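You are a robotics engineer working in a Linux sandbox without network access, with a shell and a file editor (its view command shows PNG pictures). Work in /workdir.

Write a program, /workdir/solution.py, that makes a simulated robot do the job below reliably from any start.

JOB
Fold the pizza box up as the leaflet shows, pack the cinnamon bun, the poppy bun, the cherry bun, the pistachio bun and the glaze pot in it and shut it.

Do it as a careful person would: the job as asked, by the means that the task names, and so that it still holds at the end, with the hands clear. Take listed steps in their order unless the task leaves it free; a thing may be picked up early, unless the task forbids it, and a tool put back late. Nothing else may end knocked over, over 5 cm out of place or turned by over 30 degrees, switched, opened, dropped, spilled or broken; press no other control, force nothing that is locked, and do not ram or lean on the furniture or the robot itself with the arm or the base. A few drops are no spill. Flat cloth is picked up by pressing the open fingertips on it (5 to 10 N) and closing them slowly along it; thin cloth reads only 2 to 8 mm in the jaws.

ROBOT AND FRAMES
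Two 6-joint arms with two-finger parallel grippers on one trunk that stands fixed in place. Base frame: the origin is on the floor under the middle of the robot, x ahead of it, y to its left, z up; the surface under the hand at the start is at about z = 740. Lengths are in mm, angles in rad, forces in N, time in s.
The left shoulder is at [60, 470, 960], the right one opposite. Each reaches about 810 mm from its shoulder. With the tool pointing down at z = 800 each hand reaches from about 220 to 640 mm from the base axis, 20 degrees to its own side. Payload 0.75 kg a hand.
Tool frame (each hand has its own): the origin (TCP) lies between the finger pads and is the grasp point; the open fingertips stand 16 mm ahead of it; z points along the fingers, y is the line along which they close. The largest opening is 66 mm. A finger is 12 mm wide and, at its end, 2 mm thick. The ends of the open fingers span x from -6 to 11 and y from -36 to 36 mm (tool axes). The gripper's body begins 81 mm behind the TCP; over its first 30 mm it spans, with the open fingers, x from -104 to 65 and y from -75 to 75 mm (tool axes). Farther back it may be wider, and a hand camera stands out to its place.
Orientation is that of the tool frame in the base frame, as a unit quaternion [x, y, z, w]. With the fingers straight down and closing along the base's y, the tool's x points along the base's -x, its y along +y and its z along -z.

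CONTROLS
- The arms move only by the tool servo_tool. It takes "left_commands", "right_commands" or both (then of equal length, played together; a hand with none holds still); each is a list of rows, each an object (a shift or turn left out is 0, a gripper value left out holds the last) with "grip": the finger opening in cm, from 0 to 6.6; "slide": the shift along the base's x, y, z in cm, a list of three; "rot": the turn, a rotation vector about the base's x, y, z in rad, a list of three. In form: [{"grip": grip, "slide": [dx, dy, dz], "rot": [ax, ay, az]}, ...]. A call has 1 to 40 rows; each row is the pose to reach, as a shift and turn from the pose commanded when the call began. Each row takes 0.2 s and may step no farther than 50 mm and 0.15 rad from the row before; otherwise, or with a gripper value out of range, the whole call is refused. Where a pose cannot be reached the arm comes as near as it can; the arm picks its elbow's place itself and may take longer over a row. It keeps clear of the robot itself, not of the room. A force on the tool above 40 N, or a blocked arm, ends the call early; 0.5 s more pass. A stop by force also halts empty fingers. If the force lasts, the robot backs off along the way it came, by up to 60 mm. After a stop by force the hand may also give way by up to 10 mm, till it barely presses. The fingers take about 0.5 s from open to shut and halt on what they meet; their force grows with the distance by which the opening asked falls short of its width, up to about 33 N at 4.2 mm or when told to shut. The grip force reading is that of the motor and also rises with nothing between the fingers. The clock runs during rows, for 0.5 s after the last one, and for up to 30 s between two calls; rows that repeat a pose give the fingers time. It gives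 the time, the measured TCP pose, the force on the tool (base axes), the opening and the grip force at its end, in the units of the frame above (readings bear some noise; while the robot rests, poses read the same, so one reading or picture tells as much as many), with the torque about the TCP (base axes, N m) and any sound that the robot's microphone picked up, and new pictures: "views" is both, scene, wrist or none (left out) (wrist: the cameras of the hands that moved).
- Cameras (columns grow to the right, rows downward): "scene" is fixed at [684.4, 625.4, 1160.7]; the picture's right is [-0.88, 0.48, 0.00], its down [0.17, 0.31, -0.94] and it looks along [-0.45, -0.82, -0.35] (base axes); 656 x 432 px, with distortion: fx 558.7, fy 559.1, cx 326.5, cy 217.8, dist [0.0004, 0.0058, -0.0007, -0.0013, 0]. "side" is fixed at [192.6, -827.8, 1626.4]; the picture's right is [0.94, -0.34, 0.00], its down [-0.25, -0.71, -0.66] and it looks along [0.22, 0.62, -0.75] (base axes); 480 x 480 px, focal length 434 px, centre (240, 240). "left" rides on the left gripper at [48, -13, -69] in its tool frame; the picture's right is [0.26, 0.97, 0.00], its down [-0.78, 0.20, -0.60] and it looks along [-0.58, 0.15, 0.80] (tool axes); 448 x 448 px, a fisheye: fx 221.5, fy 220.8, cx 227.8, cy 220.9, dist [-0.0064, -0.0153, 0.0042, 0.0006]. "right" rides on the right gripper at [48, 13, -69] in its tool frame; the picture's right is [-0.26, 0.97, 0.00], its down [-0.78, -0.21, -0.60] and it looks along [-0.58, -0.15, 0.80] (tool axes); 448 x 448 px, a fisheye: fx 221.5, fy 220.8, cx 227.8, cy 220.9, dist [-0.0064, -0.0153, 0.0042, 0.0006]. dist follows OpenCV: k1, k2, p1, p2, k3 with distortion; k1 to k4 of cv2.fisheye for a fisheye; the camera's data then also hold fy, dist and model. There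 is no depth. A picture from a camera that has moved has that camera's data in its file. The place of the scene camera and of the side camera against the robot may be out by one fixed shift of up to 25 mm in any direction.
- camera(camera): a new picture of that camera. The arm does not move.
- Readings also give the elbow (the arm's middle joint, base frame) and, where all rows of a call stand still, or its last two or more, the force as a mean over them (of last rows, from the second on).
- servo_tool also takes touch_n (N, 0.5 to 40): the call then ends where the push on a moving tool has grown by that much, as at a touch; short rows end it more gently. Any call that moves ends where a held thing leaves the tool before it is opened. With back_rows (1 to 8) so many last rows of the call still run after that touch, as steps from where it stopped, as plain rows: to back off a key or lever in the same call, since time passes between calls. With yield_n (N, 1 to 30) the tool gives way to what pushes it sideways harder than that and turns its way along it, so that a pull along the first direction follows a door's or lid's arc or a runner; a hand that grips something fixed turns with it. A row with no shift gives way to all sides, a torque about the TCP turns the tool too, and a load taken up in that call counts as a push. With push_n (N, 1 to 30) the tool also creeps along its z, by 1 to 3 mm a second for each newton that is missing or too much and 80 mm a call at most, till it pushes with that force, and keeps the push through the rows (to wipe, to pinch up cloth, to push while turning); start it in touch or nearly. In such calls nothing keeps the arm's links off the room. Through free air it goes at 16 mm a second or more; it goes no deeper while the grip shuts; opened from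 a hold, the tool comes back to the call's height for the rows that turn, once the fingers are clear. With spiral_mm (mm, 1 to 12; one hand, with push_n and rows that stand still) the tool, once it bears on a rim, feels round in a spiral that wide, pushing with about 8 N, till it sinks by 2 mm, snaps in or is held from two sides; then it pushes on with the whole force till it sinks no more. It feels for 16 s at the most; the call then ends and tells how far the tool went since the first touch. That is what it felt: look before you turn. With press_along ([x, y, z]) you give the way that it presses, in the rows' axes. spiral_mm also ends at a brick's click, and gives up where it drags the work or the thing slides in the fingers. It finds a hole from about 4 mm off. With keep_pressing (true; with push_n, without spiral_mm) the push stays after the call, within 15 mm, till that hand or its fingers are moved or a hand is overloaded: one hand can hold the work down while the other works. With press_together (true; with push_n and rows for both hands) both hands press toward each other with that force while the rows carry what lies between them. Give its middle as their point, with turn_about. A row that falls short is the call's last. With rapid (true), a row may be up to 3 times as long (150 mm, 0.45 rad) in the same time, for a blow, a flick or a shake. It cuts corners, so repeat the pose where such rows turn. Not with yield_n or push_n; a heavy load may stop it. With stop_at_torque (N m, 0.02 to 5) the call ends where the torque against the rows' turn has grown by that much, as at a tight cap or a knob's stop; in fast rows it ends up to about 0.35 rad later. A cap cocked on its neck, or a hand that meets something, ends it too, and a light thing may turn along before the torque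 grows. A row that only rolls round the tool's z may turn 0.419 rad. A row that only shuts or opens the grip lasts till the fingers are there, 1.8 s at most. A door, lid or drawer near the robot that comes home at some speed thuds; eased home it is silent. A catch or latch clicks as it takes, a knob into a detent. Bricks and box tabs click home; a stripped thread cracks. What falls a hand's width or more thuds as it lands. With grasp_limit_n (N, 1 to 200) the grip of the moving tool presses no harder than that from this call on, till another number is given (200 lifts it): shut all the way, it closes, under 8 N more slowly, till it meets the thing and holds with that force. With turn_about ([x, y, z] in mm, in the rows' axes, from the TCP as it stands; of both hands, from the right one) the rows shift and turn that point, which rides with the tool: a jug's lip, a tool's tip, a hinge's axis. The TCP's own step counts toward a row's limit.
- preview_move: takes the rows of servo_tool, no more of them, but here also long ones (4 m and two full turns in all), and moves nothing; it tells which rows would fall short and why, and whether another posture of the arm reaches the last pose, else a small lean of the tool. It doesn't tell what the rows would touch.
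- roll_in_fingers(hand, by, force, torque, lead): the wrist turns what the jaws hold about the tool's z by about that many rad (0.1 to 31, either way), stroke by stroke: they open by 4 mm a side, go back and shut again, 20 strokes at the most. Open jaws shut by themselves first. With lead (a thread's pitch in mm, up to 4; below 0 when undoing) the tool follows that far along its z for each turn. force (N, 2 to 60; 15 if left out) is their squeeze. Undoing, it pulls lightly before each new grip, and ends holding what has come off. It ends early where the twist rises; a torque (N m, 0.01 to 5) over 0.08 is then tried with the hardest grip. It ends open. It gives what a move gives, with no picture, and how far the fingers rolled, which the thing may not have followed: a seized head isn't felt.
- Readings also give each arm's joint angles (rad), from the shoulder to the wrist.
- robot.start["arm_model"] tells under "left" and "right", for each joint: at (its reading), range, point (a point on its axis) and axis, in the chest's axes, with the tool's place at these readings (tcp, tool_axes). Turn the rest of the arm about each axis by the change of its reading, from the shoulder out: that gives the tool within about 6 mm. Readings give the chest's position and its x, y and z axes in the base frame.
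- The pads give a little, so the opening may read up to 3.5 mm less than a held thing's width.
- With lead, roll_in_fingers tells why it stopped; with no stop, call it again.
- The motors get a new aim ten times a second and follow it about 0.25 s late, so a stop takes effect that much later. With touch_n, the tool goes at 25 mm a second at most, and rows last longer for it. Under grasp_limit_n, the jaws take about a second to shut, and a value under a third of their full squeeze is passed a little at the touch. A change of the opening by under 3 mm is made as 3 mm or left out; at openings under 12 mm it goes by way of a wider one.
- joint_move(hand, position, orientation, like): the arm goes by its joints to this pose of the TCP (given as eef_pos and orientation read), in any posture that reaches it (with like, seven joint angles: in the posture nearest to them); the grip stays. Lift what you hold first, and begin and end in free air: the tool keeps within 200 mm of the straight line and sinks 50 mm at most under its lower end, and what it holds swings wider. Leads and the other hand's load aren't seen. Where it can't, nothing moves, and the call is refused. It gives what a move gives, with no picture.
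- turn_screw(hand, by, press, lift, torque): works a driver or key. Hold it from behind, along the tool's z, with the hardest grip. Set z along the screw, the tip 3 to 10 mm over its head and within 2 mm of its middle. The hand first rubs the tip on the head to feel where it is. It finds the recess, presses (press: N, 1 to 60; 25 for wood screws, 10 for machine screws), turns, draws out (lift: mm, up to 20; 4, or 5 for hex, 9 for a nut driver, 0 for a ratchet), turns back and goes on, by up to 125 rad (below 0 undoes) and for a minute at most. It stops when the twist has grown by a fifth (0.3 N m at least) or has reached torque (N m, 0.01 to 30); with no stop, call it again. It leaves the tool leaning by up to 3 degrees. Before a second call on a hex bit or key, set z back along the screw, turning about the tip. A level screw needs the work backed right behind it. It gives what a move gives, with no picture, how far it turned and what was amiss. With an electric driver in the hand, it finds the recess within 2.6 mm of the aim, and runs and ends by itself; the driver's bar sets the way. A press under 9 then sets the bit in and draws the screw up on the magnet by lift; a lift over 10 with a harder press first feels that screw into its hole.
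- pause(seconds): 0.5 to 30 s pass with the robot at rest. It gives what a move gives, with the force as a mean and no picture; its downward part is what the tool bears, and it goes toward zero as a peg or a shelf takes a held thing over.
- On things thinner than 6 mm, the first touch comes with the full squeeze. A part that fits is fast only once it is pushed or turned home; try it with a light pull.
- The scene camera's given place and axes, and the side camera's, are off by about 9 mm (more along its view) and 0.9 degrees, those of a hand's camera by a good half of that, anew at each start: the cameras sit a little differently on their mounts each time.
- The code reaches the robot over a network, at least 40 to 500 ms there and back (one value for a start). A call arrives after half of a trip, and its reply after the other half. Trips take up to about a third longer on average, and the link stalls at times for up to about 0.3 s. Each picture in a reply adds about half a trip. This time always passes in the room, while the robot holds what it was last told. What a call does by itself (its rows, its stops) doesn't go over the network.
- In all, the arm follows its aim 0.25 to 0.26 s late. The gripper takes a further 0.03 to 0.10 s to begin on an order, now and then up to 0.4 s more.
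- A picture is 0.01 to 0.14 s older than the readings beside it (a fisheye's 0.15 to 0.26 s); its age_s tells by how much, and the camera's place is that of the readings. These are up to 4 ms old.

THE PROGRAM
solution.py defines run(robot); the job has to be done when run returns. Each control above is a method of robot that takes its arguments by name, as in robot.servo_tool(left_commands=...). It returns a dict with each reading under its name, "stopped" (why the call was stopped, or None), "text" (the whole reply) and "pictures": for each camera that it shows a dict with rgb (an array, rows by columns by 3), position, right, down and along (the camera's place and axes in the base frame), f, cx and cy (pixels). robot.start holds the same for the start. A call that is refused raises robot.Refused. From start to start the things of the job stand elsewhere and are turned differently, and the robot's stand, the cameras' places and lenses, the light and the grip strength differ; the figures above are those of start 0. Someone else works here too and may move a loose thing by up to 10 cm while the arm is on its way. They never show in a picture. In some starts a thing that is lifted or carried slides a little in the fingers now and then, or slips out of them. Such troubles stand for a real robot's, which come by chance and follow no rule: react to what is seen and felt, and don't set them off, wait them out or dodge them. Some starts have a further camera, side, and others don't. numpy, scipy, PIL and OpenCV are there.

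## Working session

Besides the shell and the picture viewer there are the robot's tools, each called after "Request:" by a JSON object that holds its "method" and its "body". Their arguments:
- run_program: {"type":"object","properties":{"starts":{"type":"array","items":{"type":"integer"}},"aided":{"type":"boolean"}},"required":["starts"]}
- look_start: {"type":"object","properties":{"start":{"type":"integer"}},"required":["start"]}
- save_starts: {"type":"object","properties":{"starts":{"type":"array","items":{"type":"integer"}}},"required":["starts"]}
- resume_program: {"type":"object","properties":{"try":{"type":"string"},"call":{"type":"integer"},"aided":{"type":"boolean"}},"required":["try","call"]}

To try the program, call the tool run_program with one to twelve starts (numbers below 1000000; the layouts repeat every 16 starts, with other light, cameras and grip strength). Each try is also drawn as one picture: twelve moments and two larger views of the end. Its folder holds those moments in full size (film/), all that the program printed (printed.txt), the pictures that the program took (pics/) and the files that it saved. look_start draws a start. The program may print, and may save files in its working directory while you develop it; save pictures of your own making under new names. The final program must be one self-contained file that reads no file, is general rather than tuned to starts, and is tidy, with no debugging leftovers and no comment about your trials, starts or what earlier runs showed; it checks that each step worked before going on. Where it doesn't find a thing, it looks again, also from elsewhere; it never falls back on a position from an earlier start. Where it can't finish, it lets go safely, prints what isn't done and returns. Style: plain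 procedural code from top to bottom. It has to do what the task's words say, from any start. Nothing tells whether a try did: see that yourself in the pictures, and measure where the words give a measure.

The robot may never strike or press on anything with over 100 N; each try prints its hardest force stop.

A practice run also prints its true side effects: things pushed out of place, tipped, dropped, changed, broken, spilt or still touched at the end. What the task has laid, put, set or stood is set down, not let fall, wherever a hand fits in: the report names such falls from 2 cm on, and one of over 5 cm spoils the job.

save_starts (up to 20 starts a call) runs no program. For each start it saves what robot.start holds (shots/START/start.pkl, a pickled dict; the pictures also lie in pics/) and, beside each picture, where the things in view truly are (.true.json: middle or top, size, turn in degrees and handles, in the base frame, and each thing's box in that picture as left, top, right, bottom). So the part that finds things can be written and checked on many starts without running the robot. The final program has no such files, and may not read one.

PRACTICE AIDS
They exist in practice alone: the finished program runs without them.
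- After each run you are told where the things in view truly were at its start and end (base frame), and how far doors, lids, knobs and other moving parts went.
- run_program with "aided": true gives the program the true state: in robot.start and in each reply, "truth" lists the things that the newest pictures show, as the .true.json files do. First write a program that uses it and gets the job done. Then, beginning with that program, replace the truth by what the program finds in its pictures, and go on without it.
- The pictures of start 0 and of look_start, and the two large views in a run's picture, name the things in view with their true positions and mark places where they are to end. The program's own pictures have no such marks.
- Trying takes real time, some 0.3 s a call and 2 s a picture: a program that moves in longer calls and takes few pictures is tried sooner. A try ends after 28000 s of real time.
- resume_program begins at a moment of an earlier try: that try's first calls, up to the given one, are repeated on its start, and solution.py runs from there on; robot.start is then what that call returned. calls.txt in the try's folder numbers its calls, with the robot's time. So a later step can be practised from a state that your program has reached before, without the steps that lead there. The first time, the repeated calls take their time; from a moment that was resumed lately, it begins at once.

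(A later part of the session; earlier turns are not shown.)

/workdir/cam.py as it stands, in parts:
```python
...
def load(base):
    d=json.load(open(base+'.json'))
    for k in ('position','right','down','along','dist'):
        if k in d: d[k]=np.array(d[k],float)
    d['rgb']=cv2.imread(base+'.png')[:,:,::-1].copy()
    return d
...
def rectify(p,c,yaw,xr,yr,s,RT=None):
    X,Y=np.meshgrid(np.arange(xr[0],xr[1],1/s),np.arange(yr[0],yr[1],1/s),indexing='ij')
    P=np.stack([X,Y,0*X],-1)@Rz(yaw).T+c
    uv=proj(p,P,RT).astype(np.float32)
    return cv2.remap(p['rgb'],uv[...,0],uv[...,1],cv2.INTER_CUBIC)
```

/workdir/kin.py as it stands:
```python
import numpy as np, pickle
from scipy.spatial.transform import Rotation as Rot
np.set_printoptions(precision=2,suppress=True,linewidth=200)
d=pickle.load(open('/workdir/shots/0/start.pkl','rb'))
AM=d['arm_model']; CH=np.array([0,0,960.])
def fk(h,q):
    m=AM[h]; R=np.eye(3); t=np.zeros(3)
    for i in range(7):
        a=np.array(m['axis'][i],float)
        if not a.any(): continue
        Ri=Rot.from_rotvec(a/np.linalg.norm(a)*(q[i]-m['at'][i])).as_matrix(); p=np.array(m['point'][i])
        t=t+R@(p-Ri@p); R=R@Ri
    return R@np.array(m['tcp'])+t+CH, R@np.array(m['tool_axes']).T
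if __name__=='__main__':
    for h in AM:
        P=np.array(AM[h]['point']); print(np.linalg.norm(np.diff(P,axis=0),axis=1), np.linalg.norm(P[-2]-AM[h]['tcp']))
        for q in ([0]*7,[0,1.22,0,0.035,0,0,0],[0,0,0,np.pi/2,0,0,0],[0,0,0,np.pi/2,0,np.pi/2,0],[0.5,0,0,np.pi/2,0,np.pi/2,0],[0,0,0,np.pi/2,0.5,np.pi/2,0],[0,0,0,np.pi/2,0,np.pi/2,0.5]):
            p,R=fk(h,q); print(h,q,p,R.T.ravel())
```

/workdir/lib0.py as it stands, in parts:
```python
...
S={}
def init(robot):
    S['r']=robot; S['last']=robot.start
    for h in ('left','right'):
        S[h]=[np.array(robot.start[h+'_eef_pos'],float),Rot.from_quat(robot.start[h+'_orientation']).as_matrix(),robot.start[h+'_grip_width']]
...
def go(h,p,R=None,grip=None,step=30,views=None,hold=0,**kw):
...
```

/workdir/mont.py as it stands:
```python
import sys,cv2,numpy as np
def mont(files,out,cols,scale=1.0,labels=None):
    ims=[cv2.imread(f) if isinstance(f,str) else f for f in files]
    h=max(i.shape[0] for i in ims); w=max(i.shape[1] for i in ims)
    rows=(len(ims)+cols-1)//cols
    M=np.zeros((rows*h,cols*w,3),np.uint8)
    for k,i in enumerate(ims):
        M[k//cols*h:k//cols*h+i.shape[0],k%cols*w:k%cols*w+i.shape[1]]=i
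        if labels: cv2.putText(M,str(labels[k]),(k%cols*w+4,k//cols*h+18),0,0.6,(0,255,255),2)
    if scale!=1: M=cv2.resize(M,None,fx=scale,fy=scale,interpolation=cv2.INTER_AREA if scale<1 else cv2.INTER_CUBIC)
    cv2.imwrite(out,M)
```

```bash
cd /workdir; cat >> kin.py <<'E'
LO=np.array([-3.054,-1.815,0.035,-3.054,-1.8326,-3.054]); HI=np.array([3.054,1.2217,3.107,3.054,2.199,3.054])
def Rz(a): return np.array([[np.cos(a),-np.sin(a),0],[np.sin(a),np.cos(a),0],[0,0,1]])
def Ry(a): return np.array([[np.cos(a),0,np.sin(a)],[0,1,0],[-np.sin(a),0,np.cos(a)]])
def ik(h,p,R):
    s=-1 if h=='left' else 1
    w=np.array(p)-199.7*R[:,2]-np.array([60,-470*s,960.])
    a=np.arctan2(w[1],w[0]); r=np.hypot(w[0],w[1]); D=np.hypot(r,w[2])
    L1,L2=305.9,300.; off=np.arctan2(59.7,300)
    c=(D*D-L1*L1-L2*L2)/(2*L1*L2)
    if c>1: return None
    e=np.arccos(c); u=np.arctan2(r,w[2])-np.arctan2(L2*np.sin(e),L1+L2*c)
    q2=u-off; q3=e+off
    M=(Rz(a)@Ry(q2+q3)).T@R
    q5=np.arccos(np.clip(M[2,2],-1,1)); q4=np.arctan2(M[1,2],M[0,2]); q6=np.arctan2(M[2,1],-M[2,0])
    return np.array([s*a,q2,q3,s*q4,q5,s*q6])
def toolR(z,y):
    z=np.array(z,float); z/=np.linalg.norm(z); y=np.array(y,float); y=y-z*(y@z); y/=np.linalg.norm(y)
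    return np.column_stack([np.cross(y,z),y,z])
def ok(h,p,R):
    q=ik(h,p,R); return q is not None and (q>LO).all() and (q<HI).all()
E
python3 -c "
from kin import *
for h in AM:
    q=np.array([0.7,0.5,0,1.2,0.4,1.3,0.9]); print(ik(h,*fk(h,q)))
# radial reach at fingertip height for a tilt in the arm plane / across
for z in (743,790,850,950):
  print('tip z',z)
  for t in (-45,-30,-15,0,15,30,45,60,75):
    t_=np.radians(t); R=toolR([np.sin(t_),0,-np.cos(t_)],[0,1,0])
    rr=[r for r in range(0,900,5) if ok('right',np.array([60+r,-470,z])-16*R[:,2],R)]
    R=toolR([0,np.sin(t_),-np.cos(t_)],[0,1,0])
    r2=[r for r in range(0,900,5) if ok('right',np.array([60+r,-470,z])-16*R[:,2],R)]
    print('  tilt',t,'out',(rr[0],rr[-1]) if rr else None,'across',(r2[0],r2[-1]) if r2 else None)
"
```

```text
[0.7 0.5 1.2 0.4 1.3 0.9]
[0.7 0.5 1.2 0.4 1.3 0.9]
tip z 743
  tilt -45 out (0, 425) across (0, 560)
  tilt -30 out (0, 480) across (0, 580)
  tilt -15 out (15, 540) across (45, 590)
  tilt 0 out (75, 595) across (75, 595)
  tilt 15 out (255, 650) across (45, 590)
  tilt 30 out (460, 700) across (0, 580)
  tilt 45 out (635, 730) across (0, 560)
  tilt 60 out None across (0, 525)
  tilt 75 out None across (0, 475)
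tip z 790
  tilt -45 out (0, 440) across (0, 575)
  tilt -30 out (0, 490) across (0, 590)
  tilt -15 out (5, 545) across (20, 595)
  tilt 0 out (55, 600) across (55, 600)
  tilt 15 out (115, 655) across (20, 595)
  tilt 30 out (390, 705) across (0, 590)
  tilt 45 out (605, 745) across (0, 575)
  tilt 60 out (740, 765) across (0, 550)
  tilt 75 out None across (0, 515)
tip z 850
  tilt -45 out (0, 435) across (0, 580)
  tilt -30 out (0, 490) across (0, 590)
  tilt -15 out (0, 540) across (0, 595)
  tilt 0 out (0, 595) across (0, 595)
  tilt 15 out (60, 650) across (0, 595)
  tilt 30 out (110, 705) across (0, 590)
  tilt 45 out (535, 750) across (0, 580)
  tilt 60 out (715, 785) across (0, 565)
  tilt 75 out None across (0, 545)
tip z 950
  tilt -45 out (0, 380) across (0, 565)
  tilt -30 out (0, 455) across (0, 565)
  tilt -15 out (0, 515) across (0, 565)
  tilt 0 out (0, 565) across (0, 565)
  tilt 15 out (60, 625) across (0, 565)
  tilt 30 out (110, 685) across (0, 565)
  tilt 45 out (155, 740) across (0, 565)
  tilt 60 out (190, 780) across (0, 565)
  tilt 75 out (780, 810) across (0, 565)/workdir/kin.py:29: RuntimeWarning: invalid value encountered in arccos
  e=np.arccos(c); u=np.arctan2(r,w[2])-np.arctan2(L2*np.sin(e),L1+L2*c)
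```

```bash
cd /workdir; cat >> lib0.py <<'E'
TR={}
def Rz(a): return np.array([[np.cos(a),-np.sin(a),0],[np.sin(a),np.cos(a),0],[0,0,1]])
def tr(o):
    s=''
    for t in o.get('truth',[]):
        TR[t['name']]=t
        if 'now' in t and abs(t['now'])>0.5: s+=' %s=%.0f'%(t['name'][10:],t['now'])
        if t['name']=='pizza box': s+=' box %s %s tilt %s'%(t['centre'],t['yaw'],t['tilt'])
    print('    T:',s)
def path(h,poses,grip=None,views=None,**kw):
    p0,R0,g0=S[h]
    rows=[{'slide':list((np.array(p)-p0)/10),'rot':list(Rot.from_matrix(R@R0.T).as_rotvec())} for p,R in poses]
    if grip is not None:
        for r in rows: r['grip']=grip/10
    if views: kw['views']=views
    o=S['r'].servo_tool(**{h+'_commands':rows},**kw)
    p,R=poses[-1]
    S[h]=[np.array(p,float),R,grip if grip is not None else g0]; S['last']=o
    print(h,'t',o['time_s'],'cmd',np.array(p),'err',np.array(o[h+'_eef_pos'])-p,'F',o[h+'_force'],o['stopped'])
    if views: tr(o)
    return o
E
cat lib0.py > solution.py; cat >> solution.py <<'E'
def run(robot):
    init(robot); tr(robot.start)
    c=np.array([431,-176,740.]); B=Rz(np.radians(-174.75))
    W=lambda x,y,z: c+B@np.array([x,y,z],float)
    RL=toolR([0.3,-0.55,-0.9],[0.85,0.5,0])
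    tipL=lambda p: p-16*RL[:,2]
    go('left',tipL(W(0,-70,60)),RL,grip=0)
    go('left',tipL(W(0,-70,15)),RL,step=10)
    go('left',tipL(W(0,-70,-5)),RL,step=5,views='both')
    t=np.radians(20)
    RR=toolR(B@[-np.sin(t),0,-np.cos(t)],B@[1,0,0])
    tipR=lambda p: p-16*RR[:,2]
    go('right',tipR(W(160,20,100)),RR,grip=0)
    go('right',tipR(W(160,20,15)),RR,step=15)
    tr(go('right',tipR(W(160,20,-4)),RR,step=5,views='wrist'))
    tr(go('right',tipR(W(138,20,-2)),RR,step=4,views='wrist'))
    for a in (15,30,50,70,90,110):
        a=np.radians(a)
        tr(go('right',tipR(W(91.5+46*np.cos(a),20,46*np.sin(a))),RR,step=4,views='both'))
    tr(go('right',tipR(W(150,20,50)),RR,step=10,views='both'))
    robot.pause(seconds=5)
    tr(go('right',tipR(W(150,20,100)),RR,step=10,views='both'))
E
```

```text
(no output)
```

Request:
{"method": "run_program", "body": {"starts": [0], "aided": true}}

```text
start 0: the program ran to its end; ended at 36 s after 16 calls; force stops 0; side effects: bun box is still touched; picture: runs/003_start0/film.png
truly, at the start (base frame, mm): pizza box middle [431.0, -176.0, 741.0], turned -175.0 degrees; cinnamon bun middle [328.0, 72.0, 762.0]; pizza box inside top [431.0, -178.0, 743.0], turned -175.0 degrees; poppy bun middle [294.0, 155.0, 762.0]; cherry bun middle [412.0, 106.0, 762.0]; pistachio bun middle [377.0, 189.0, 762.0]; glaze pot middle [495.0, 140.0, 764.0], turned -68.0 degrees; pizza box right front ear middle [302.0, -65.0, 741.0], turned to -0.0 degrees (shut 90.0, open 0.0); pizza box right side middle [313.0, -187.0, 741.0], turned to 0.0 degrees (shut 90.0, open 0.0); pizza box front wall middle [419.0, -54.0, 741.0], turned to -0.0 degrees (shut 90.0, open 0.0); pizza box wall top middle [416.0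, -24.0, 741.0], turned to -0.0 degrees (shut 90.0, open 0.0); pizza box inner wall middle [414.0, 5.0, 741.0], turned to 0.0 degrees (shut 90.0, open 0.0); dark serving board middle [394.0, 148.0, 745.0], turned -68.0 degrees; pizza box right back ear middle [325.0, -309.0, 741.0], turned to 0.0 degrees (shut 90.0, open 0.0); pizza box back wall middle [442.0, -299.0, 741.0], turned to -0.0 degrees (shut 90.0, open 0.0); pizza box left front ear middle [537.0, -43.0, 741.0], turned to -0.0 degrees (shut 90.0, open 0.0)
truly, at the end (base frame, mm): pizza box middle [434.0, -183.0, 741.0], turned -175.0 degrees; cinnamon bun middle [328.0, 72.0, 762.0]; pizza box inside top [434.0, -185.0, 743.0], turned -175.0 degrees; poppy bun middle [294.0, 155.0, 762.0]; cherry bun middle [412.0, 106.0, 762.0]; pistachio bun middle [377.0, 189.0, 762.0]; glaze pot middle [495.0, 140.0, 764.0], turned -68.0 degrees; pizza box front wall middle [423.0, -60.0, 741.0], turned to 0.0 degrees (shut 90.0, open 0.0); pizza box wall top middle [421.0, -31.0, 742.0], turned to -0.0 degrees (shut 90.0, open 0.0); pizza box inner wall middle [418.0, -1.0, 742.0], turned to -0.0 degrees (shut 90.0, open 0.0); pizza box right front ear middle [306.0, -72.0, 742.0], turned to 0.0 degrees (shut 90.0, open 0.0); pizza box left front ear middle [541.0, -51.0, 742.0], turned to 0.0 degrees (shut 90.0, open 0.0); pizza box right side middle [316.0, -194.0, 742.0], turned to 0.0 degrees (shut 90.0, open 0.0); pizza box left side middle [552.0, -173.0, 742.0], turned to 0.0 degrees (shut 90.0, open 0.0); pizza box right back ear middle [327.0, -316.0, 742.0], turned to 0.0 degrees (shut 90.0, open 0.0); pizza box back wall middle [445.0, -306.0, 741.0], turned to 0.0 degrees (shut 90.0, open 0.0)
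truly, parts that move: pizza box right front ear turns from 90 (shut) to 0 (open) degrees: -0 at the start, -0 to -0 on the way, 0 at the end; pizza box right side turns from 90 (shut) to 0 (open) degrees: 0 at the start, 0 to 0 on the way, 0 at the end; pizza box front wall turns from 90 (shut) to 0 (open) degrees: -0 at the start, -0 to -0 on the way, 0 at the end; pizza box wall top turns from 90 (shut) to 0 (open) degrees: -0 at the start, -0 to -0 on the way, -0 at the end; pizza box inner wall turns from 90 (shut) to 0 (open) degrees: 0 at the start, 0 to 0 on the way, -0 at the end; pizza box right back ear turns from 90 (shut) to 0 (open) degrees: 0 at the start, 0 to 0 on the way, 0 at the end; pizza box back wall turns from 90 (shut) to 0 (open) degrees: -0 at the start, -0 to -0 on the way, 0 at the end; pizza box left front ear turns from 90 (shut) to 0 (open) degrees: -0 at the start, -0 to -0 on the way, 0 at the end
    T:  box [431.0, -176.0, 741.0] -175.0 tilt 0
left t 3.2 cmd [420.2 -98.3 813.1] err [-3.   5.6 -3.5] rerr [ 0.4  1.3 -0.1] F [-9.9, 16.2, 2.6] None
left t 5.0 cmd [420.2 -98.3 768.1] err [-2.8  6.  -1.8] rerr [ 0.6  1.2 -0.3] F [-8.9, 14.2, 5.3] None
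left t 6.5 cmd [420.2 -98.3 748.1] err [ 0.3  1.9 12.5] rerr [-0.7  0.4 -0.3] F [-10.2, 16.2, 14.4] None
right t 10.2 cmd [ 268.1 -211.1  855. ] err [-1.1 -1.9 -1. ] rerr [-0.9  2.1 -0.4] F [4.5, 8.0, -3.9] None
right t 12.1 cmd [ 268.1 -211.1  770. ] err [ 0.3  0.1 21.8] rerr [0.5 1.2 0.3] F [-0.5, 0.0, 5.2] None
right t 13.1 cmd [ 268.1 -211.1  751. ] err [ 0.2 -0.1 40.7] rerr [0.5 1.2 0.3] F [-0.5, 1.3, 4.2] None
    T:  box [434.0, -182.0, 741.0] -175.0 tilt 0
right t 15.1 cmd [ 290. -209.  753.] err [-3.2 -2.4 38.9] rerr [0.4 1.4 0.3] F [-4.2, -6.6, 2.2] None
    T:  box [434.0, -182.0, 741.0] -175.0 tilt 0
right t 16.8 cmd [ 292.  -208.9  766.9] err [-5.1 -5.8 27.6] rerr [-1.1  2.4  0.3] F [-1.1, -1.2, -8.8] None
    T:  box [434.0, -182.0, 741.0] -175.0 tilt 0
right t 18.5 cmd [ 296.6 -208.4  778. ] err [-5.6 -5.9 27.2] rerr [-1.   2.4  0.2] F [0.2, -0.4, -8.0] None
    T:  box [434.0, -183.0, 741.0] -175.0 tilt 0
right t 20.3 cmd [ 306.8 -207.5  790.3] err [-5.3 -5.2 26.7] rerr [-1.   2.4  0.4] F [-0.5, 0.1, -7.8] None
    T:  box [434.0, -183.0, 741.0] -175.0 tilt 0
right t 22.1 cmd [ 320.6 -206.2  798.3] err [-5.  -4.6 27.2] rerr [-0.9  2.4  0.2] F [-0.8, -0.5, -7.1] None
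    T:  box [434.0, -183.0, 741.0] -175.0 tilt 0
right t 23.9 cmd [ 336.3 -204.8  801. ] err [-3.3 -2.6 34.7] rerr [0.1 1.8 0.3] F [-4.3, -5.4, -1.7] None
    T:  box [434.0, -183.0, 741.0] -175.0 tilt 0
right t 25.6 cmd [ 351.9 -203.3  798.3] err [-3.1 -2.7 37.7] rerr [0.2 1.5 0.2] F [-6.0, -5.1, 1.9] None
    T:  box [434.0, -183.0, 741.0] -175.0 tilt 0
right t 28.2 cmd [ 278.  -210.1  805. ] err [-0.4 -2.2 30.6] rerr [-0.5  2.1  0.1] F [4.8, 6.9, -6.3] None
    T:  box [434.0, -183.0, 741.0] -175.0 tilt 0
right t 35.9 cmd [ 278.  -210.1  855. ] err [-2.2 -5.2 27.7] rerr [-1.1  2.3  0. ] F [1.4, 0.0, -7.9] None
    T:  box [434.0, -183.0, 741.0] -175.0 tilt 0
```

View /workdir/runs/003_start0/film.png

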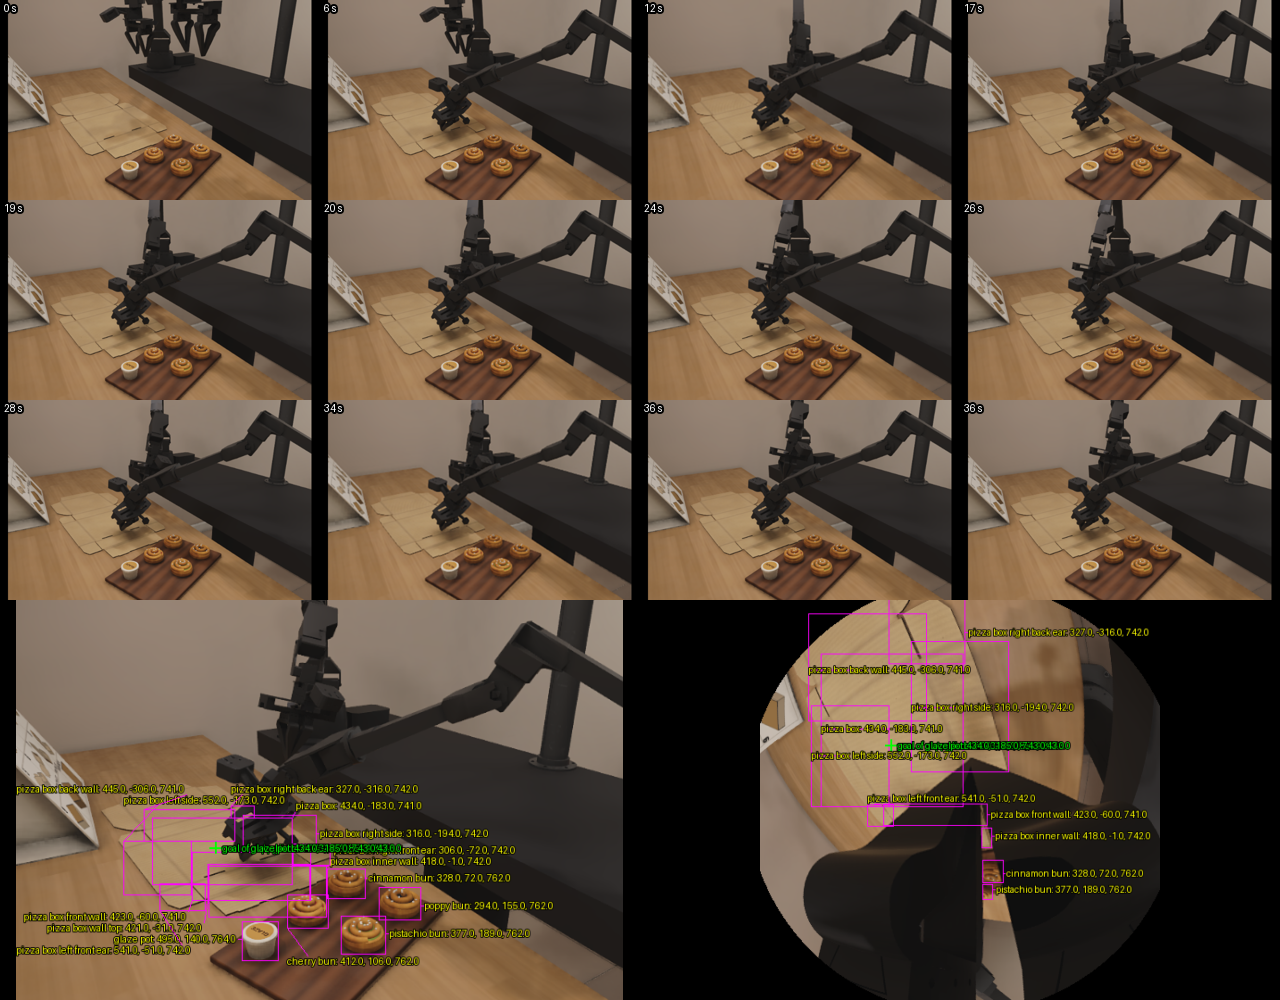

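```bash
cd /workdir; cat runs/003_start0/calls.txt | head -8
```

```text
1 3.2 s servo_tool
2 5.0 s servo_tool
3 6.5 s servo_tool
4 10.2 s servo_tool
5 12.1 s servo_tool
6 13.1 s servo_tool
7 15.1 s servo_tool
8 16.8 s servo_tool
```

```bash
cd /workdir; sed -n '/^LO=/,$p' kin.py | grep -v '^def Rz' > tmp/k.py; cat lib0.py tmp/k.py > solution.py; cat >> solution.py <<'E'
def extra(o): return [l for l in o['text'].split('\n') if not l.startswith(('left_','right_','chest','time_s','right joints','left joints'))]
def run(robot):
    init(robot)
    p0,R0,_=S['right']
    for x in (200,240,270,300,350):
      for t in (-20,0,20,40):
        for ys in (1,-1):
          tt=np.radians(t)
          R=toolR([np.sin(tt),0,-np.cos(tt)],[ys,0,0]); p=np.array([x,-200,740])-16*R[:,2]
          rv=list(Rot.from_matrix(R@R0.T).as_rotvec())
          o=robot.preview_move(right_commands=[{'slide':list((p+[0,0,200]-p0)/10),'rot':rv},{'slide':list((p-p0)/10),'rot':rv}])
          print(x,t,ys,np.round(ik('right',p,R),2).tolist(),o['text'][:260])
E
```

```text
(no output)
```

Request:
{"method": "run_program", "body": {"starts": [0]}}

```text
start 0: the program ran to its end; ended at 9 s after 40 calls; force stops 0; side effects: none; picture: runs/004_start0/film.png
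truly, at the start (base frame, mm): pizza box middle [431.0, -176.0, 741.0], turned -175.0 degrees; cinnamon bun middle [328.0, 72.0, 762.0]; pizza box inside top [431.0, -178.0, 743.0], turned -175.0 degrees; poppy bun middle [294.0, 155.0, 762.0]; cherry bun middle [412.0, 106.0, 762.0]; pistachio bun middle [377.0, 189.0, 762.0]; glaze pot middle [495.0, 140.0, 764.0], turned -68.0 degrees; pizza box right front ear middle [302.0, -65.0, 741.0], turned to -0.0 degrees (shut 90.0, open 0.0); pizza box right side middle [313.0, -187.0, 741.0], turned to 0.0 degrees (shut 90.0, open 0.0); pizza box front wall middle [419.0, -54.0, 741.0], turned to -0.0 degrees (shut 90.0, open 0.0); pizza box wall top middle [416.0, -24.0, 741.0], turned to -0.0 degrees (shut 90.0, open 0.0); pizza box inner wall middle [414.0, 5.0, 741.0], turned to 0.0 degrees (shut 90.0, open 0.0); dark serving board middle [394.0, 148.0, 745.0], turned -68.0 degrees; pizza box right back ear middle [325.0, -309.0, 741.0], turned to 0.0 degrees (shut 90.0, open 0.0); pizza box back wall middle [442.0, -299.0, 741.0], turned to -0.0 degrees (shut 90.0, open 0.0); pizza box left front ear middle [537.0, -43.0, 741.0], turned to -0.0 degrees (shut 90.0, open 0.0)
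truly, at the end (base frame, mm): pizza box middle [431.0, -176.0, 741.0], turned -175.0 degrees; cinnamon bun middle [328.0, 72.0, 762.0]; pizza box inside top [431.0, -178.0, 743.0], turned -175.0 degrees; poppy bun middle [294.0, 155.0, 762.0]; cherry bun middle [412.0, 106.0, 762.0]; pistachio bun middle [377.0, 189.0, 762.0]; glaze pot middle [495.0, 140.0, 764.0], turned -68.0 degrees; pizza box right front ear middle [302.0, -65.0, 741.0], turned to -0.0 degrees (shut 90.0, open 0.0); pizza box right side middle [313.0, -187.0, 741.0], turned to 0.0 degrees (shut 90.0, open 0.0); pizza box front wall middle [419.0, -54.0, 741.0], turned to -0.0 degrees (shut 90.0, open 0.0); pizza box wall top middle [416.0, -24.0, 741.0], turned to -0.0 degrees (shut 90.0, open 0.0); pizza box inner wall middle [414.0, 5.0, 741.0], turned to 0.0 degrees (shut 90.0, open 0.0); dark serving board middle [394.0, 148.0, 745.0], turned -68.0 degrees; pizza box right back ear middle [325.0, -309.0, 741.0], turned to 0.0 degrees (shut 90.0, open 0.0); pizza box back wall middle [442.0, -299.0, 741.0], turned to -0.0 degrees (shut 90.0, open 0.0); pizza box left front ear middle [537.0, -43.0, 741.0], turned to -0.0 degrees (shut 90.0, open 0.0)
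truly, parts that move: pizza box right front ear turns from 90 (shut) to 0 (open) degrees: -0 at the start, -0 to -0 on the way, -0 at the end; pizza box right side turns from 90 (shut) to 0 (open) degrees: 0 at the start, 0 to 0 on the way, 0 at the end; pizza box front wall turns from 90 (shut) to 0 (open) degrees: -0 at the start, -0 to -0 on the way, -0 at the end; pizza box wall top turns from 90 (shut) to 0 (open) degrees: -0 at the start, -0 to -0 on the way, -0 at the end; pizza box inner wall turns from 90 (shut) to 0 (open) degrees: 0 at the start, 0 to 0 on the way, 0 at the end; pizza box right back ear turns from 90 (shut) to 0 (open) degrees: 0 at the start, 0 to 0 on the way, 0 at the end; pizza box back wall turns from 90 (shut) to 0 (open) degrees: -0 at the start, -0 to -0 on the way, -0 at the end; pizza box left front ear turns from 90 (shut) to 0 (open) degrees: -0 at the start, -0 to -0 on the way, -0 at the end
.31] right hand would fall short: row 2 (row 2: the arm would meet the robot's body; short by 28.0 mm and 0.0 rad; no clear posture reaches the last pose from here; it does with the tool turned by [-0.175, 0.192, -0.052] rad about the base axes)
270 40 1 [1.31, 0.5, 2.36, -1.49, 0.67, -2.01] right hand would fall short: row 1, 2 (row 1: joint 6 at its end (1 is at the shoulder); short by 13.0 mm and 0.175 rad; no clear posture reaches the last pose from here)
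270 40 -1 [1.31, 0.5, 2.36, -1.49, 0.67, 1.13] right hand would fall short: row 2 (row 2: the arm would meet the robot's body; short by 68.0 mm and 0.0 rad; no clear posture reaches the last pose from here)
300 -20 1 [0.71, 0.61, 1.83, 0.27, 0.99, 2.1] every row is in reach
300 -20 -1 [0.71, 0.61, 1.83, 0.27, 0.99, -1.04] every row is in reach
300 0 1 [0.84, 0.47, 2.06, 0.0, 0.61, 2.41] every row is in reach
300 0 -1 [0.84, 0.47, 2.06, 0.0, 0.61, -0.73] every row is in reach
300 20 1 [1.02, 0.43, 2.23, -0.81, 0.41, -2.95] right hand would fall short: row 2 (row 2: joint 6 at its end (1 is at the shoulder); short by 52.0 mm and 0.017 rad; another posture of the arm reaches the last pose)
300 20 -1 [1.02, 0.43, 2.23, -0.81, 0.41, 0.19] every row is in reach
300 40 1 [1.21, 0.51, 2.33, -1.55, 0.65, -2.05] right hand would fall short: row 1, 2 (row 1: joint 6 at its end (1 is at the shoulder); short by 8.0 mm and 0.14 rad; no clear posture reaches the last pose from here; it does with the tool turned by [0.0, 0.262, 0.0] rad about the base axes)
300 40 -1 [1.21, 0.51, 2.33, -1.55, 0.65, 1.09] right hand would fall short: row 2 (row 2: the arm would meet the robot's body; short by 54.0 mm and 0.0 rad; no clear posture reaches the last pose from here; it does with the tool turned by [0.0, 0.262, 0.0] rad about the base axes)
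350 -20 1 [0.64, 0.7, 1.65, 0.23, 1.09, 2.07] every row is in reach
350 -20 -1 [0.64, 0.7, 1.65, 0.23, 1.09, -1.07] every row is in reach
350 0 1 [0.75, 0.54, 1.91, 0.0, 0.69, 2.32] every row is in reach
350 0 -1 [0.75, 0.54, 1.91, 0.0, 0.69, -0.82] every row is in reach
350 20 1 [0.9, 0.48, 2.12, -0.72, 0.42, 3.11] every row is in reach
350 20 -1 [0.9, 0.48, 2.12, -0.72, 0.42, -0.03] every row is in reach
350 40 1 [1.06, 0.54, 2.25, -1.62, 0.6, -2.14] right hand would fall short: row 1, 2 (row 1: joint 6 at its end (1 is at the shoulder); short by 3.0 mm and 0.052 rad; another posture of the arm reaches the last pose)
350 40 -1 [1.06, 0.54, 2.25, -1.62, 0.6, 1.0] every row is in reach
```

```bash
cd /workdir; cut -c1-150 runs/004_start0/printed.txt | head -24 | sed 's/right hand would fall short://; s/(1 is at the shoulder)//'; python3 - <<'E'
from cam import *
# table near edge and bench edge in all starts: side view rectified
from mont import *
import pickle
L=[]
for i in range(16):
    p=load(f'shots/{i}/pics/000_side'); 
    T={t['name']:t for t in json.load(open(f'shots/{i}/pics/000_side.true.json'))['things']}
    im=rectify(p,np.array([0,0,740.]),np.pi,(-950,-100),(-600,800),0.33)[:,:,::-1].copy()
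    for x in range(200,1000,100): cv2.line(im,(0,int((950-x)*.33)),(8,int((950-x)*.33)),(0,255,0),1); cv2.putText(im,str(x),(10,int((950-x)*.33)+3),0,0.3,(0,255,0))
    cv2.line(im,(198,0),(198,300),(0,255,0),1)
    L.append(im)
mont(L,'tmp/a.png',4,1,list(range(16)))
E
```

```text
200 -20 1 [0.9, 0.47, 2.13, 0.38, 0.8, 2.17]  row 2 (row 2: the arm would meet the robot's body; short by 77.0 mm and 0.0 
200 -20 -1 [0.9, 0.47, 2.13, 0.38, 0.8, -0.97]  row 2 (row 2: the arm would meet the robot's body; short by 76.0 mm and 0.
200 0 1 [1.09, 0.36, 2.29, 0.0, 0.49, 2.66]  row 2 (row 2: the arm would meet the robot's body; short by 88.0 mm and 0.0 r
200 0 -1 [1.09, 0.36, 2.29, 0.0, 0.49, -0.48]  row 2 (row 2: the arm would meet the robot's body; short by 87.0 mm and 0.0
200 20 1 [1.33, 0.36, 2.38, -0.86, 0.46, -2.59]  row 2 (row 2: joint 6 at its end ; short by 200.0 m
200 20 -1 [1.33, 0.36, 2.38, -0.86, 0.46, 0.55]  row 2 (row 2: the arm would meet the robot's body; short by 99.0 mm and 0
200 40 1 [1.57, 0.49, 2.39, -1.29, 0.73, -1.95]  row 1, 2 (row 1: joint 6 at its end ; short by 29.0
200 40 -1 [1.57, 0.49, 2.39, -1.29, 0.73, 1.19]  row 2 (row 2: the arm would meet the robot's body; short by 110.0 mm and 
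240 -20 1 [0.82, 0.52, 2.02, 0.33, 0.87, 2.14] every row is in reach
240 -20 -1 [0.82, 0.52, 2.02, 0.33, 0.87, -1.0] every row is in reach
240 0 1 [0.98, 0.4, 2.21, 0.0, 0.54, 2.55] every row is in reach
240 0 -1 [0.98, 0.4, 2.21, 0.0, 0.54, -0.59] every row is in reach
240 20 1 [1.2, 0.38, 2.34, -0.86, 0.43, -2.72]  row 2 (row 2: joint 6 at its end ; short by 126.0 mm
240 20 -1 [1.2, 0.38, 2.34, -0.86, 0.43, 0.42]  row 2 (row 2: the arm would meet the robot's body; short by 66.0 mm and 0.
240 40 1 [1.42, 0.5, 2.38, -1.41, 0.7, -1.98]  row 1, 2 (row 1: joint 6 at its end ; short by 19.0 m
240 40 -1 [1.42, 0.5, 2.38, -1.41, 0.7, 1.16]  row 2 (row 2: the arm would meet the robot's body; short by 90.0 mm and 0.0
270 -20 1 [0.76, 0.56, 1.93, 0.3, 0.93, 2.12] every row is in reach
270 -20 -1 [0.76, 0.56, 1.93, 0.3, 0.93, -1.02] every row is in reach
270 0 1 [0.91, 0.43, 2.14, 0.0, 0.57, 2.48] every row is in reach
270 0 -1 [0.91, 0.43, 2.14, 0.0, 0.57, -0.66] every row is in reach
270 20 1 [1.1, 0.4, 2.29, -0.85, 0.42, -2.83]  row 2 (row 2: joint 6 at its end ; short by 89.0 mm a
270 20 -1 [1.1, 0.4, 2.29, -0.85, 0.42, 0.31]  row 2 (row 2: the arm would meet the robot's body; short by 28.0 mm and 0.0
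270 40 1 [1.31, 0.5, 2.36, -1.49, 0.67, -2.01]  row 1, 2 (row 1: joint 6 at its end ; short by 13.0 
270 40 -1 [1.31, 0.5, 2.36, -1.49, 0.67, 1.13]  row 2 (row 2: the arm would meet the robot's body; short by 68.0 mm and 0.
```

View /workdir/tmp/a.png

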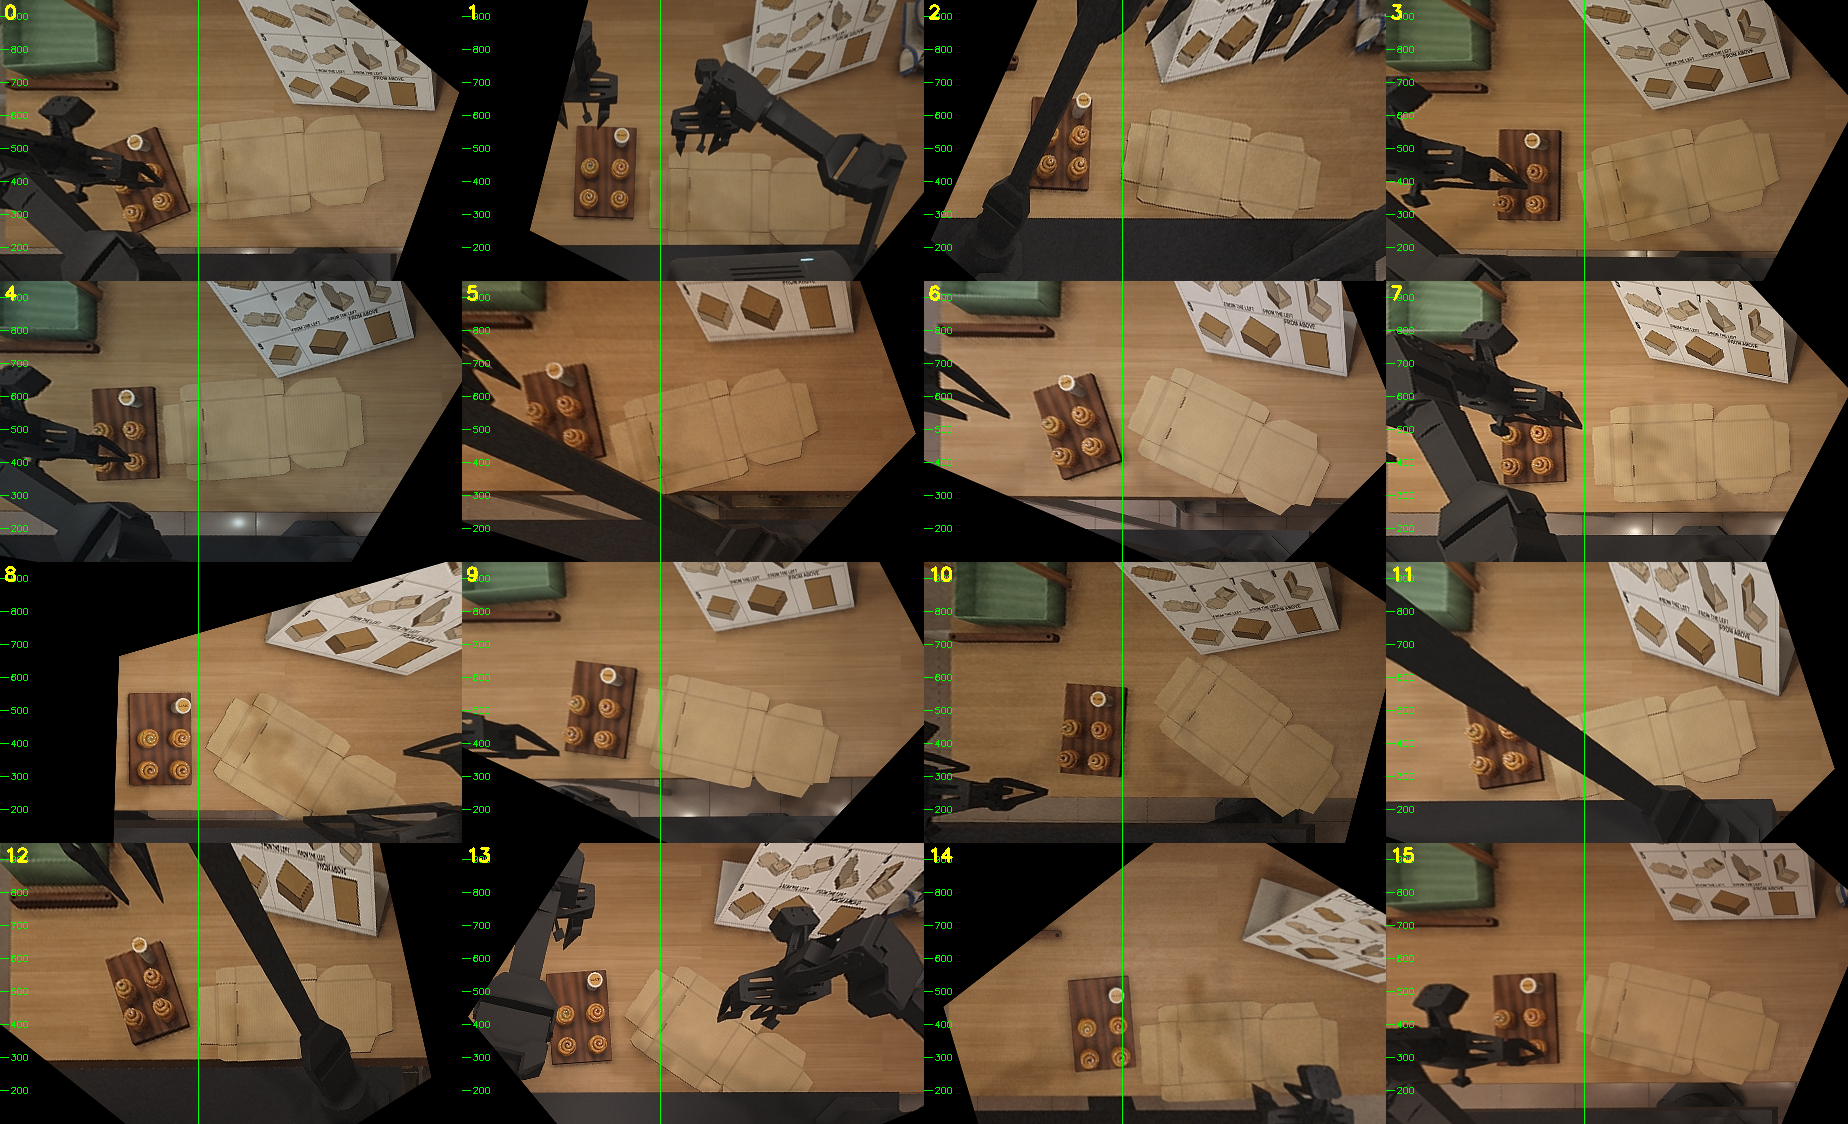

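```bash
cd /workdir; python3 - <<'E'
s=open('lib0.py').read()
s=s.replace("o[h+'_force'],o['stopped'])","o[h+'_force'],o['stopped'] or '',extra(o) or '')")
s+='''
def extra(o): return [l for l in o['text'].split('\\n') if not l.startswith(('left_','right_','chest','time_s','right joints','left joints'))]
'''
open('lib0.py','w').write(s)
E
cat lib0.py > solution.py; cat >> solution.py <<'E'
def run(robot):
    init(robot); tr(robot.start)
    c=np.array([431,-176,740.]); B=Rz(np.radians(-174.75))
    W=lambda x,y,z: c+B@np.array([x,y,z],float)
    RL=toolR([0.3,-0.55,-0.9],[0.85,0.5,0])
    tipL=lambda p: p-16*RL[:,2]
    go('left',tipL(W(-20,-80,60)),RL,grip=0)
    go('left',tipL(W(-20,-80,15)),RL,step=10)
    tr(go('left',tipL(W(-20,-80,-5)),RL,step=5,views='both'))
    c=np.array(TR['pizza box']['centre'])-[0,0,1]
    t=np.radians(10)
    RR=toolR(B@[-np.sin(t),0,-np.cos(t)],B@[1,0,0])
    tipR=lambda p: p-16*RR[:,2]
    go('right',tipR(W(160,50,100)),RR,grip=0)
    go('right',tipR(W(160,50,15)),RR,step=15)
    tr(go('right',tipR(W(160,50,-4)),RR,step=5,views='wrist'))
    tr(go('right',tipR(W(138,50,-2)),RR,step=4,views='wrist'))
    for a in (15,30,50,70,90,110):
        a=np.radians(a)
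        tr(go('right',tipR(W(91.5+46*np.cos(a),50,46*np.sin(a))),RR,step=4,views='both'))
    tr(go('right',tipR(W(150,50,50)),RR,step=10,views='both'))
    robot.pause(seconds=5)
    tr(go('right',tipR(W(150,50,100)),RR,step=10,views='both'))
E
cat > pm.py <<'E'
import sys,glob
from mont import *
run=sorted(glob.glob('runs/%s_*'%sys.argv[1]))[0] if sys.argv[1]!='l' else sorted(glob.glob('runs/*'))[-1]
pat=sys.argv[2].split(','); a,b=int(sys.argv[3]),int(sys.argv[4]); cols=int(sys.argv[5]); sc=float(sys.argv[6])
f=[x for x in sorted(glob.glob(run+'/pics/*.png')) if any(p in x.split('/')[-1] for p in pat) and a<=int(x.split('/')[-1].split('_')[0])<=b]
mont(f,'tmp/a.png',cols,sc,[x.split('/')[-1][:-4] for x in f])
E
```

```text
(no output)
```

Request:
{"method": "run_program", "body": {"starts": [0], "aided": true}}

```text
start 0: the program ran to its end; ended at 37 s after 16 calls; force stops 0; side effects: bun box is still touched; picture: runs/005_start0/film.png
truly, at the start (base frame, mm): pizza box middle [431.0, -176.0, 741.0], turned -175.0 degrees; cinnamon bun middle [328.0, 72.0, 762.0]; pizza box inside top [431.0, -178.0, 743.0], turned -175.0 degrees; poppy bun middle [294.0, 155.0, 762.0]; cherry bun middle [412.0, 106.0, 762.0]; pistachio bun middle [377.0, 189.0, 762.0]; glaze pot middle [495.0, 140.0, 764.0], turned -68.0 degrees; pizza box right front ear middle [302.0, -65.0, 741.0], turned to -0.0 degrees (shut 90.0, open 0.0); pizza box right side middle [313.0, -187.0, 741.0], turned to 0.0 degrees (shut 90.0, open 0.0); pizza box front wall middle [419.0, -54.0, 741.0], turned to -0.0 degrees (shut 90.0, open 0.0); pizza box wall top middle [416.0, -24.0, 741.0], turned to -0.0 degrees (shut 90.0, open 0.0); pizza box inner wall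 middle [414.0, 5.0, 741.0], turned to 0.0 degrees (shut 90.0, open 0.0); dark serving board middle [394.0, 148.0, 745.0], turned -68.0 degrees; pizza box right back ear middle [325.0, -309.0, 741.0], turned to 0.0 degrees (shut 90.0, open 0.0); pizza box back wall middle [442.0, -299.0, 741.0], turned to -0.0 degrees (shut 90.0, open 0.0); pizza box left front ear middle [537.0, -43.0, 741.0], turned to -0.0 degrees (shut 90.0, open 0.0)
truly, at the end (base frame, mm): pizza box middle [434.0, -183.0, 741.0], turned -175.0 degrees; cinnamon bun middle [328.0, 72.0, 762.0]; pizza box inside top [435.0, -184.0, 743.0], turned -175.0 degrees; poppy bun middle [294.0, 155.0, 762.0]; cherry bun middle [412.0, 106.0, 762.0]; pistachio bun middle [377.0, 189.0, 762.0]; glaze pot middle [495.0, 140.0, 764.0], turned -68.0 degrees; pizza box front wall middle [424.0, -60.0, 741.0], turned to 0.0 degrees (shut 90.0, open 0.0); pizza box wall top middle [421.0, -30.0, 742.0], turned to -0.0 degrees (shut 90.0, open 0.0); pizza box inner wall middle [419.0, -1.0, 742.0], turned to -0.0 degrees (shut 90.0, open 0.0); pizza box left front ear middle [541.0, -50.0, 742.0], turned to 0.0 degrees (shut 90.0, open 0.0); pizza box right side middle [317.0, -193.0, 741.0], turned to 0.0 degrees (shut 90.0, open 0.0); pizza box right front ear middle [306.0, -71.0, 742.0], turned to 0.0 degrees (shut 90.0, open 0.0); pizza box right back ear middle [327.0, -315.0, 742.0], turned to -0.0 degrees (shut 90.0, open 0.0); pizza box left side middle [552.0, -172.0, 741.0], turned to 0.0 degrees (shut 90.0, open 0.0); pizza box back wall middle [445.0, -305.0, 741.0], turned to -0.0 degrees (shut 90.0, open 0.0)
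truly, parts that move: pizza box right front ear turns from 90 (shut) to 0 (open) degrees: -0 at the start, -0 to -0 on the way, 0 at the end; pizza box right side turns from 90 (shut) to 0 (open) degrees: 0 at the start, 0 to 0 on the way, 0 at the end; pizza box front wall turns from 90 (shut) to 0 (open) degrees: -0 at the start, -0 to -0 on the way, 0 at the end; pizza box wall top turns from 90 (shut) to 0 (open) degrees: -0 at the start, -0 to -0 on the way, -0 at the end; pizza box inner wall turns from 90 (shut) to 0 (open) degrees: 0 at the start, 0 to 0 on the way, -0 at the end; pizza box right back ear turns from 90 (shut) to 0 (open) degrees: 0 at the start, 0 to 0 on the way, -0 at the end; pizza box back wall turns from 90 (shut) to 0 (open) degrees: -0 at the start, -0 to -0 on the way, -0 at the end; pizza box left front ear turns from 90 (shut) to 0 (open) degrees: -0 at the start, -0 to -0 on the way, 0 at the end
    T:  box [431.0, -176.0, 741.0] -175.0 tilt 0
left t 3.1 cmd [439.2 -86.5 813.1] err [-6.1  5.  -3.7] rerr [ 0.7  1.  -0.7] F [-10.5, 14.4, 2.8]  
left t 4.8 cmd [439.2 -86.5 768.1] err [-5.4  4.6 -2.3] rerr [ 0.5  1.1 -0.9] F [-10.4, 14.3, 5.4]  
left t 6.3 cmd [439.2 -86.5 748.1] err [-1.8  0.3 12.6] rerr [-0.8  0.3 -0.7] F [-11.0, 15.2, 14.3]  
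    T:  box [433.0, -181.0, 741.0] -175.0 tilt 0
right t 9.9 cmd [ 275.5 -245.7  855.8] err [-1.9 -0.9 -0.1] rerr [-0.5  2.3 -0.2] F [5.6, 7.7, -3.4]  
right t 11.9 cmd [ 275.5 -245.7  770.8] err [-0.1  0.4  9.4] rerr [0.9 1.2 0. ] F [0.8, 0.5, 5.2]  
right t 13.4 cmd [ 275.5 -245.7  751.8] err [0.2 0.4 9.4] rerr [0.9 1.2 0.2] F [0.9, 0.7, 4.3]  
    T:  box [434.0, -182.0, 741.0] -175.0 tilt 0
right t 15.4 cmd [ 297.4 -243.7  753.8] err [-3.2 -2.2  6.9] rerr [0.7 1.3 0.1] F [-4.9, -5.2, 2.1]  
    T:  box [434.0, -182.0, 741.0] -175.0 tilt 0
right t 17.1 cmd [ 299.4 -243.5  767.7] err [-6.9 -6.5 -3.6] rerr [-0.8  2.7  0.1] F [-1.9, -0.9, -8.1]  
    T:  box [434.0, -182.0, 741.0] -175.0 tilt 0
right t 18.9 cmd [ 304.  -243.1  778.8] err [-7.  -6.2 -3.9] rerr [-0.8  2.7  0.1] F [-0.2, -0.8, -7.9]  
    T:  box [434.0, -182.0, 741.0] -175.0 tilt 0
right t 20.7 cmd [ 314.2 -242.1  791. ] err [-6.8 -5.8 -4.4] rerr [-0.7  2.7  0.1] F [-1.4, 0.3, -6.6]  
    T:  box [434.0, -182.0, 741.0] -175.0 tilt 0
right t 22.4 cmd [ 328.  -240.9  799. ] err [-6.2 -4.6 -3.9] rerr [-0.5  2.6  0.1] F [-0.6, -0.5, -5.6]  
    T:  box [434.0, -182.0, 741.0] -175.0 tilt 0
right t 24.2 cmd [ 343.7 -239.4  801.8] err [-4.7 -2.6  3.2] rerr [0.2 1.8 0.1] F [-5.0, -3.9, -1.1]  
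    T:  box [434.0, -182.0, 741.0] -175.0 tilt 0
right t 26.0 cmd [ 359.4 -238.   799. ] err [-3.6 -2.3  6.3] rerr [0.6 1.4 0.2] F [-6.6, -4.7, 1.8]  
    T:  box [434.0, -182.0, 741.0] -175.0 tilt 0
right t 28.6 cmd [ 285.4 -244.8  805.8] err [-2.3 -4.1 -1. ] rerr [-0.5  2.4 -0.1] F [6.1, 5.6, -5.2]  
    T:  box [434.0, -182.0, 741.0] -175.0 tilt 0
right t 36.3 cmd [ 285.4 -244.8  855.8] err [-3.8 -5.3 -3.4] rerr [-0.7  2.5 -0.1] F [1.1, -0.4, -8.1]  
    T:  box [434.0, -183.0, 741.0] -175.0 tilt 0
```

```bash
cd /workdir; python3 pm.py l right 1 99 4 0.9
```

```text
(no output)
```

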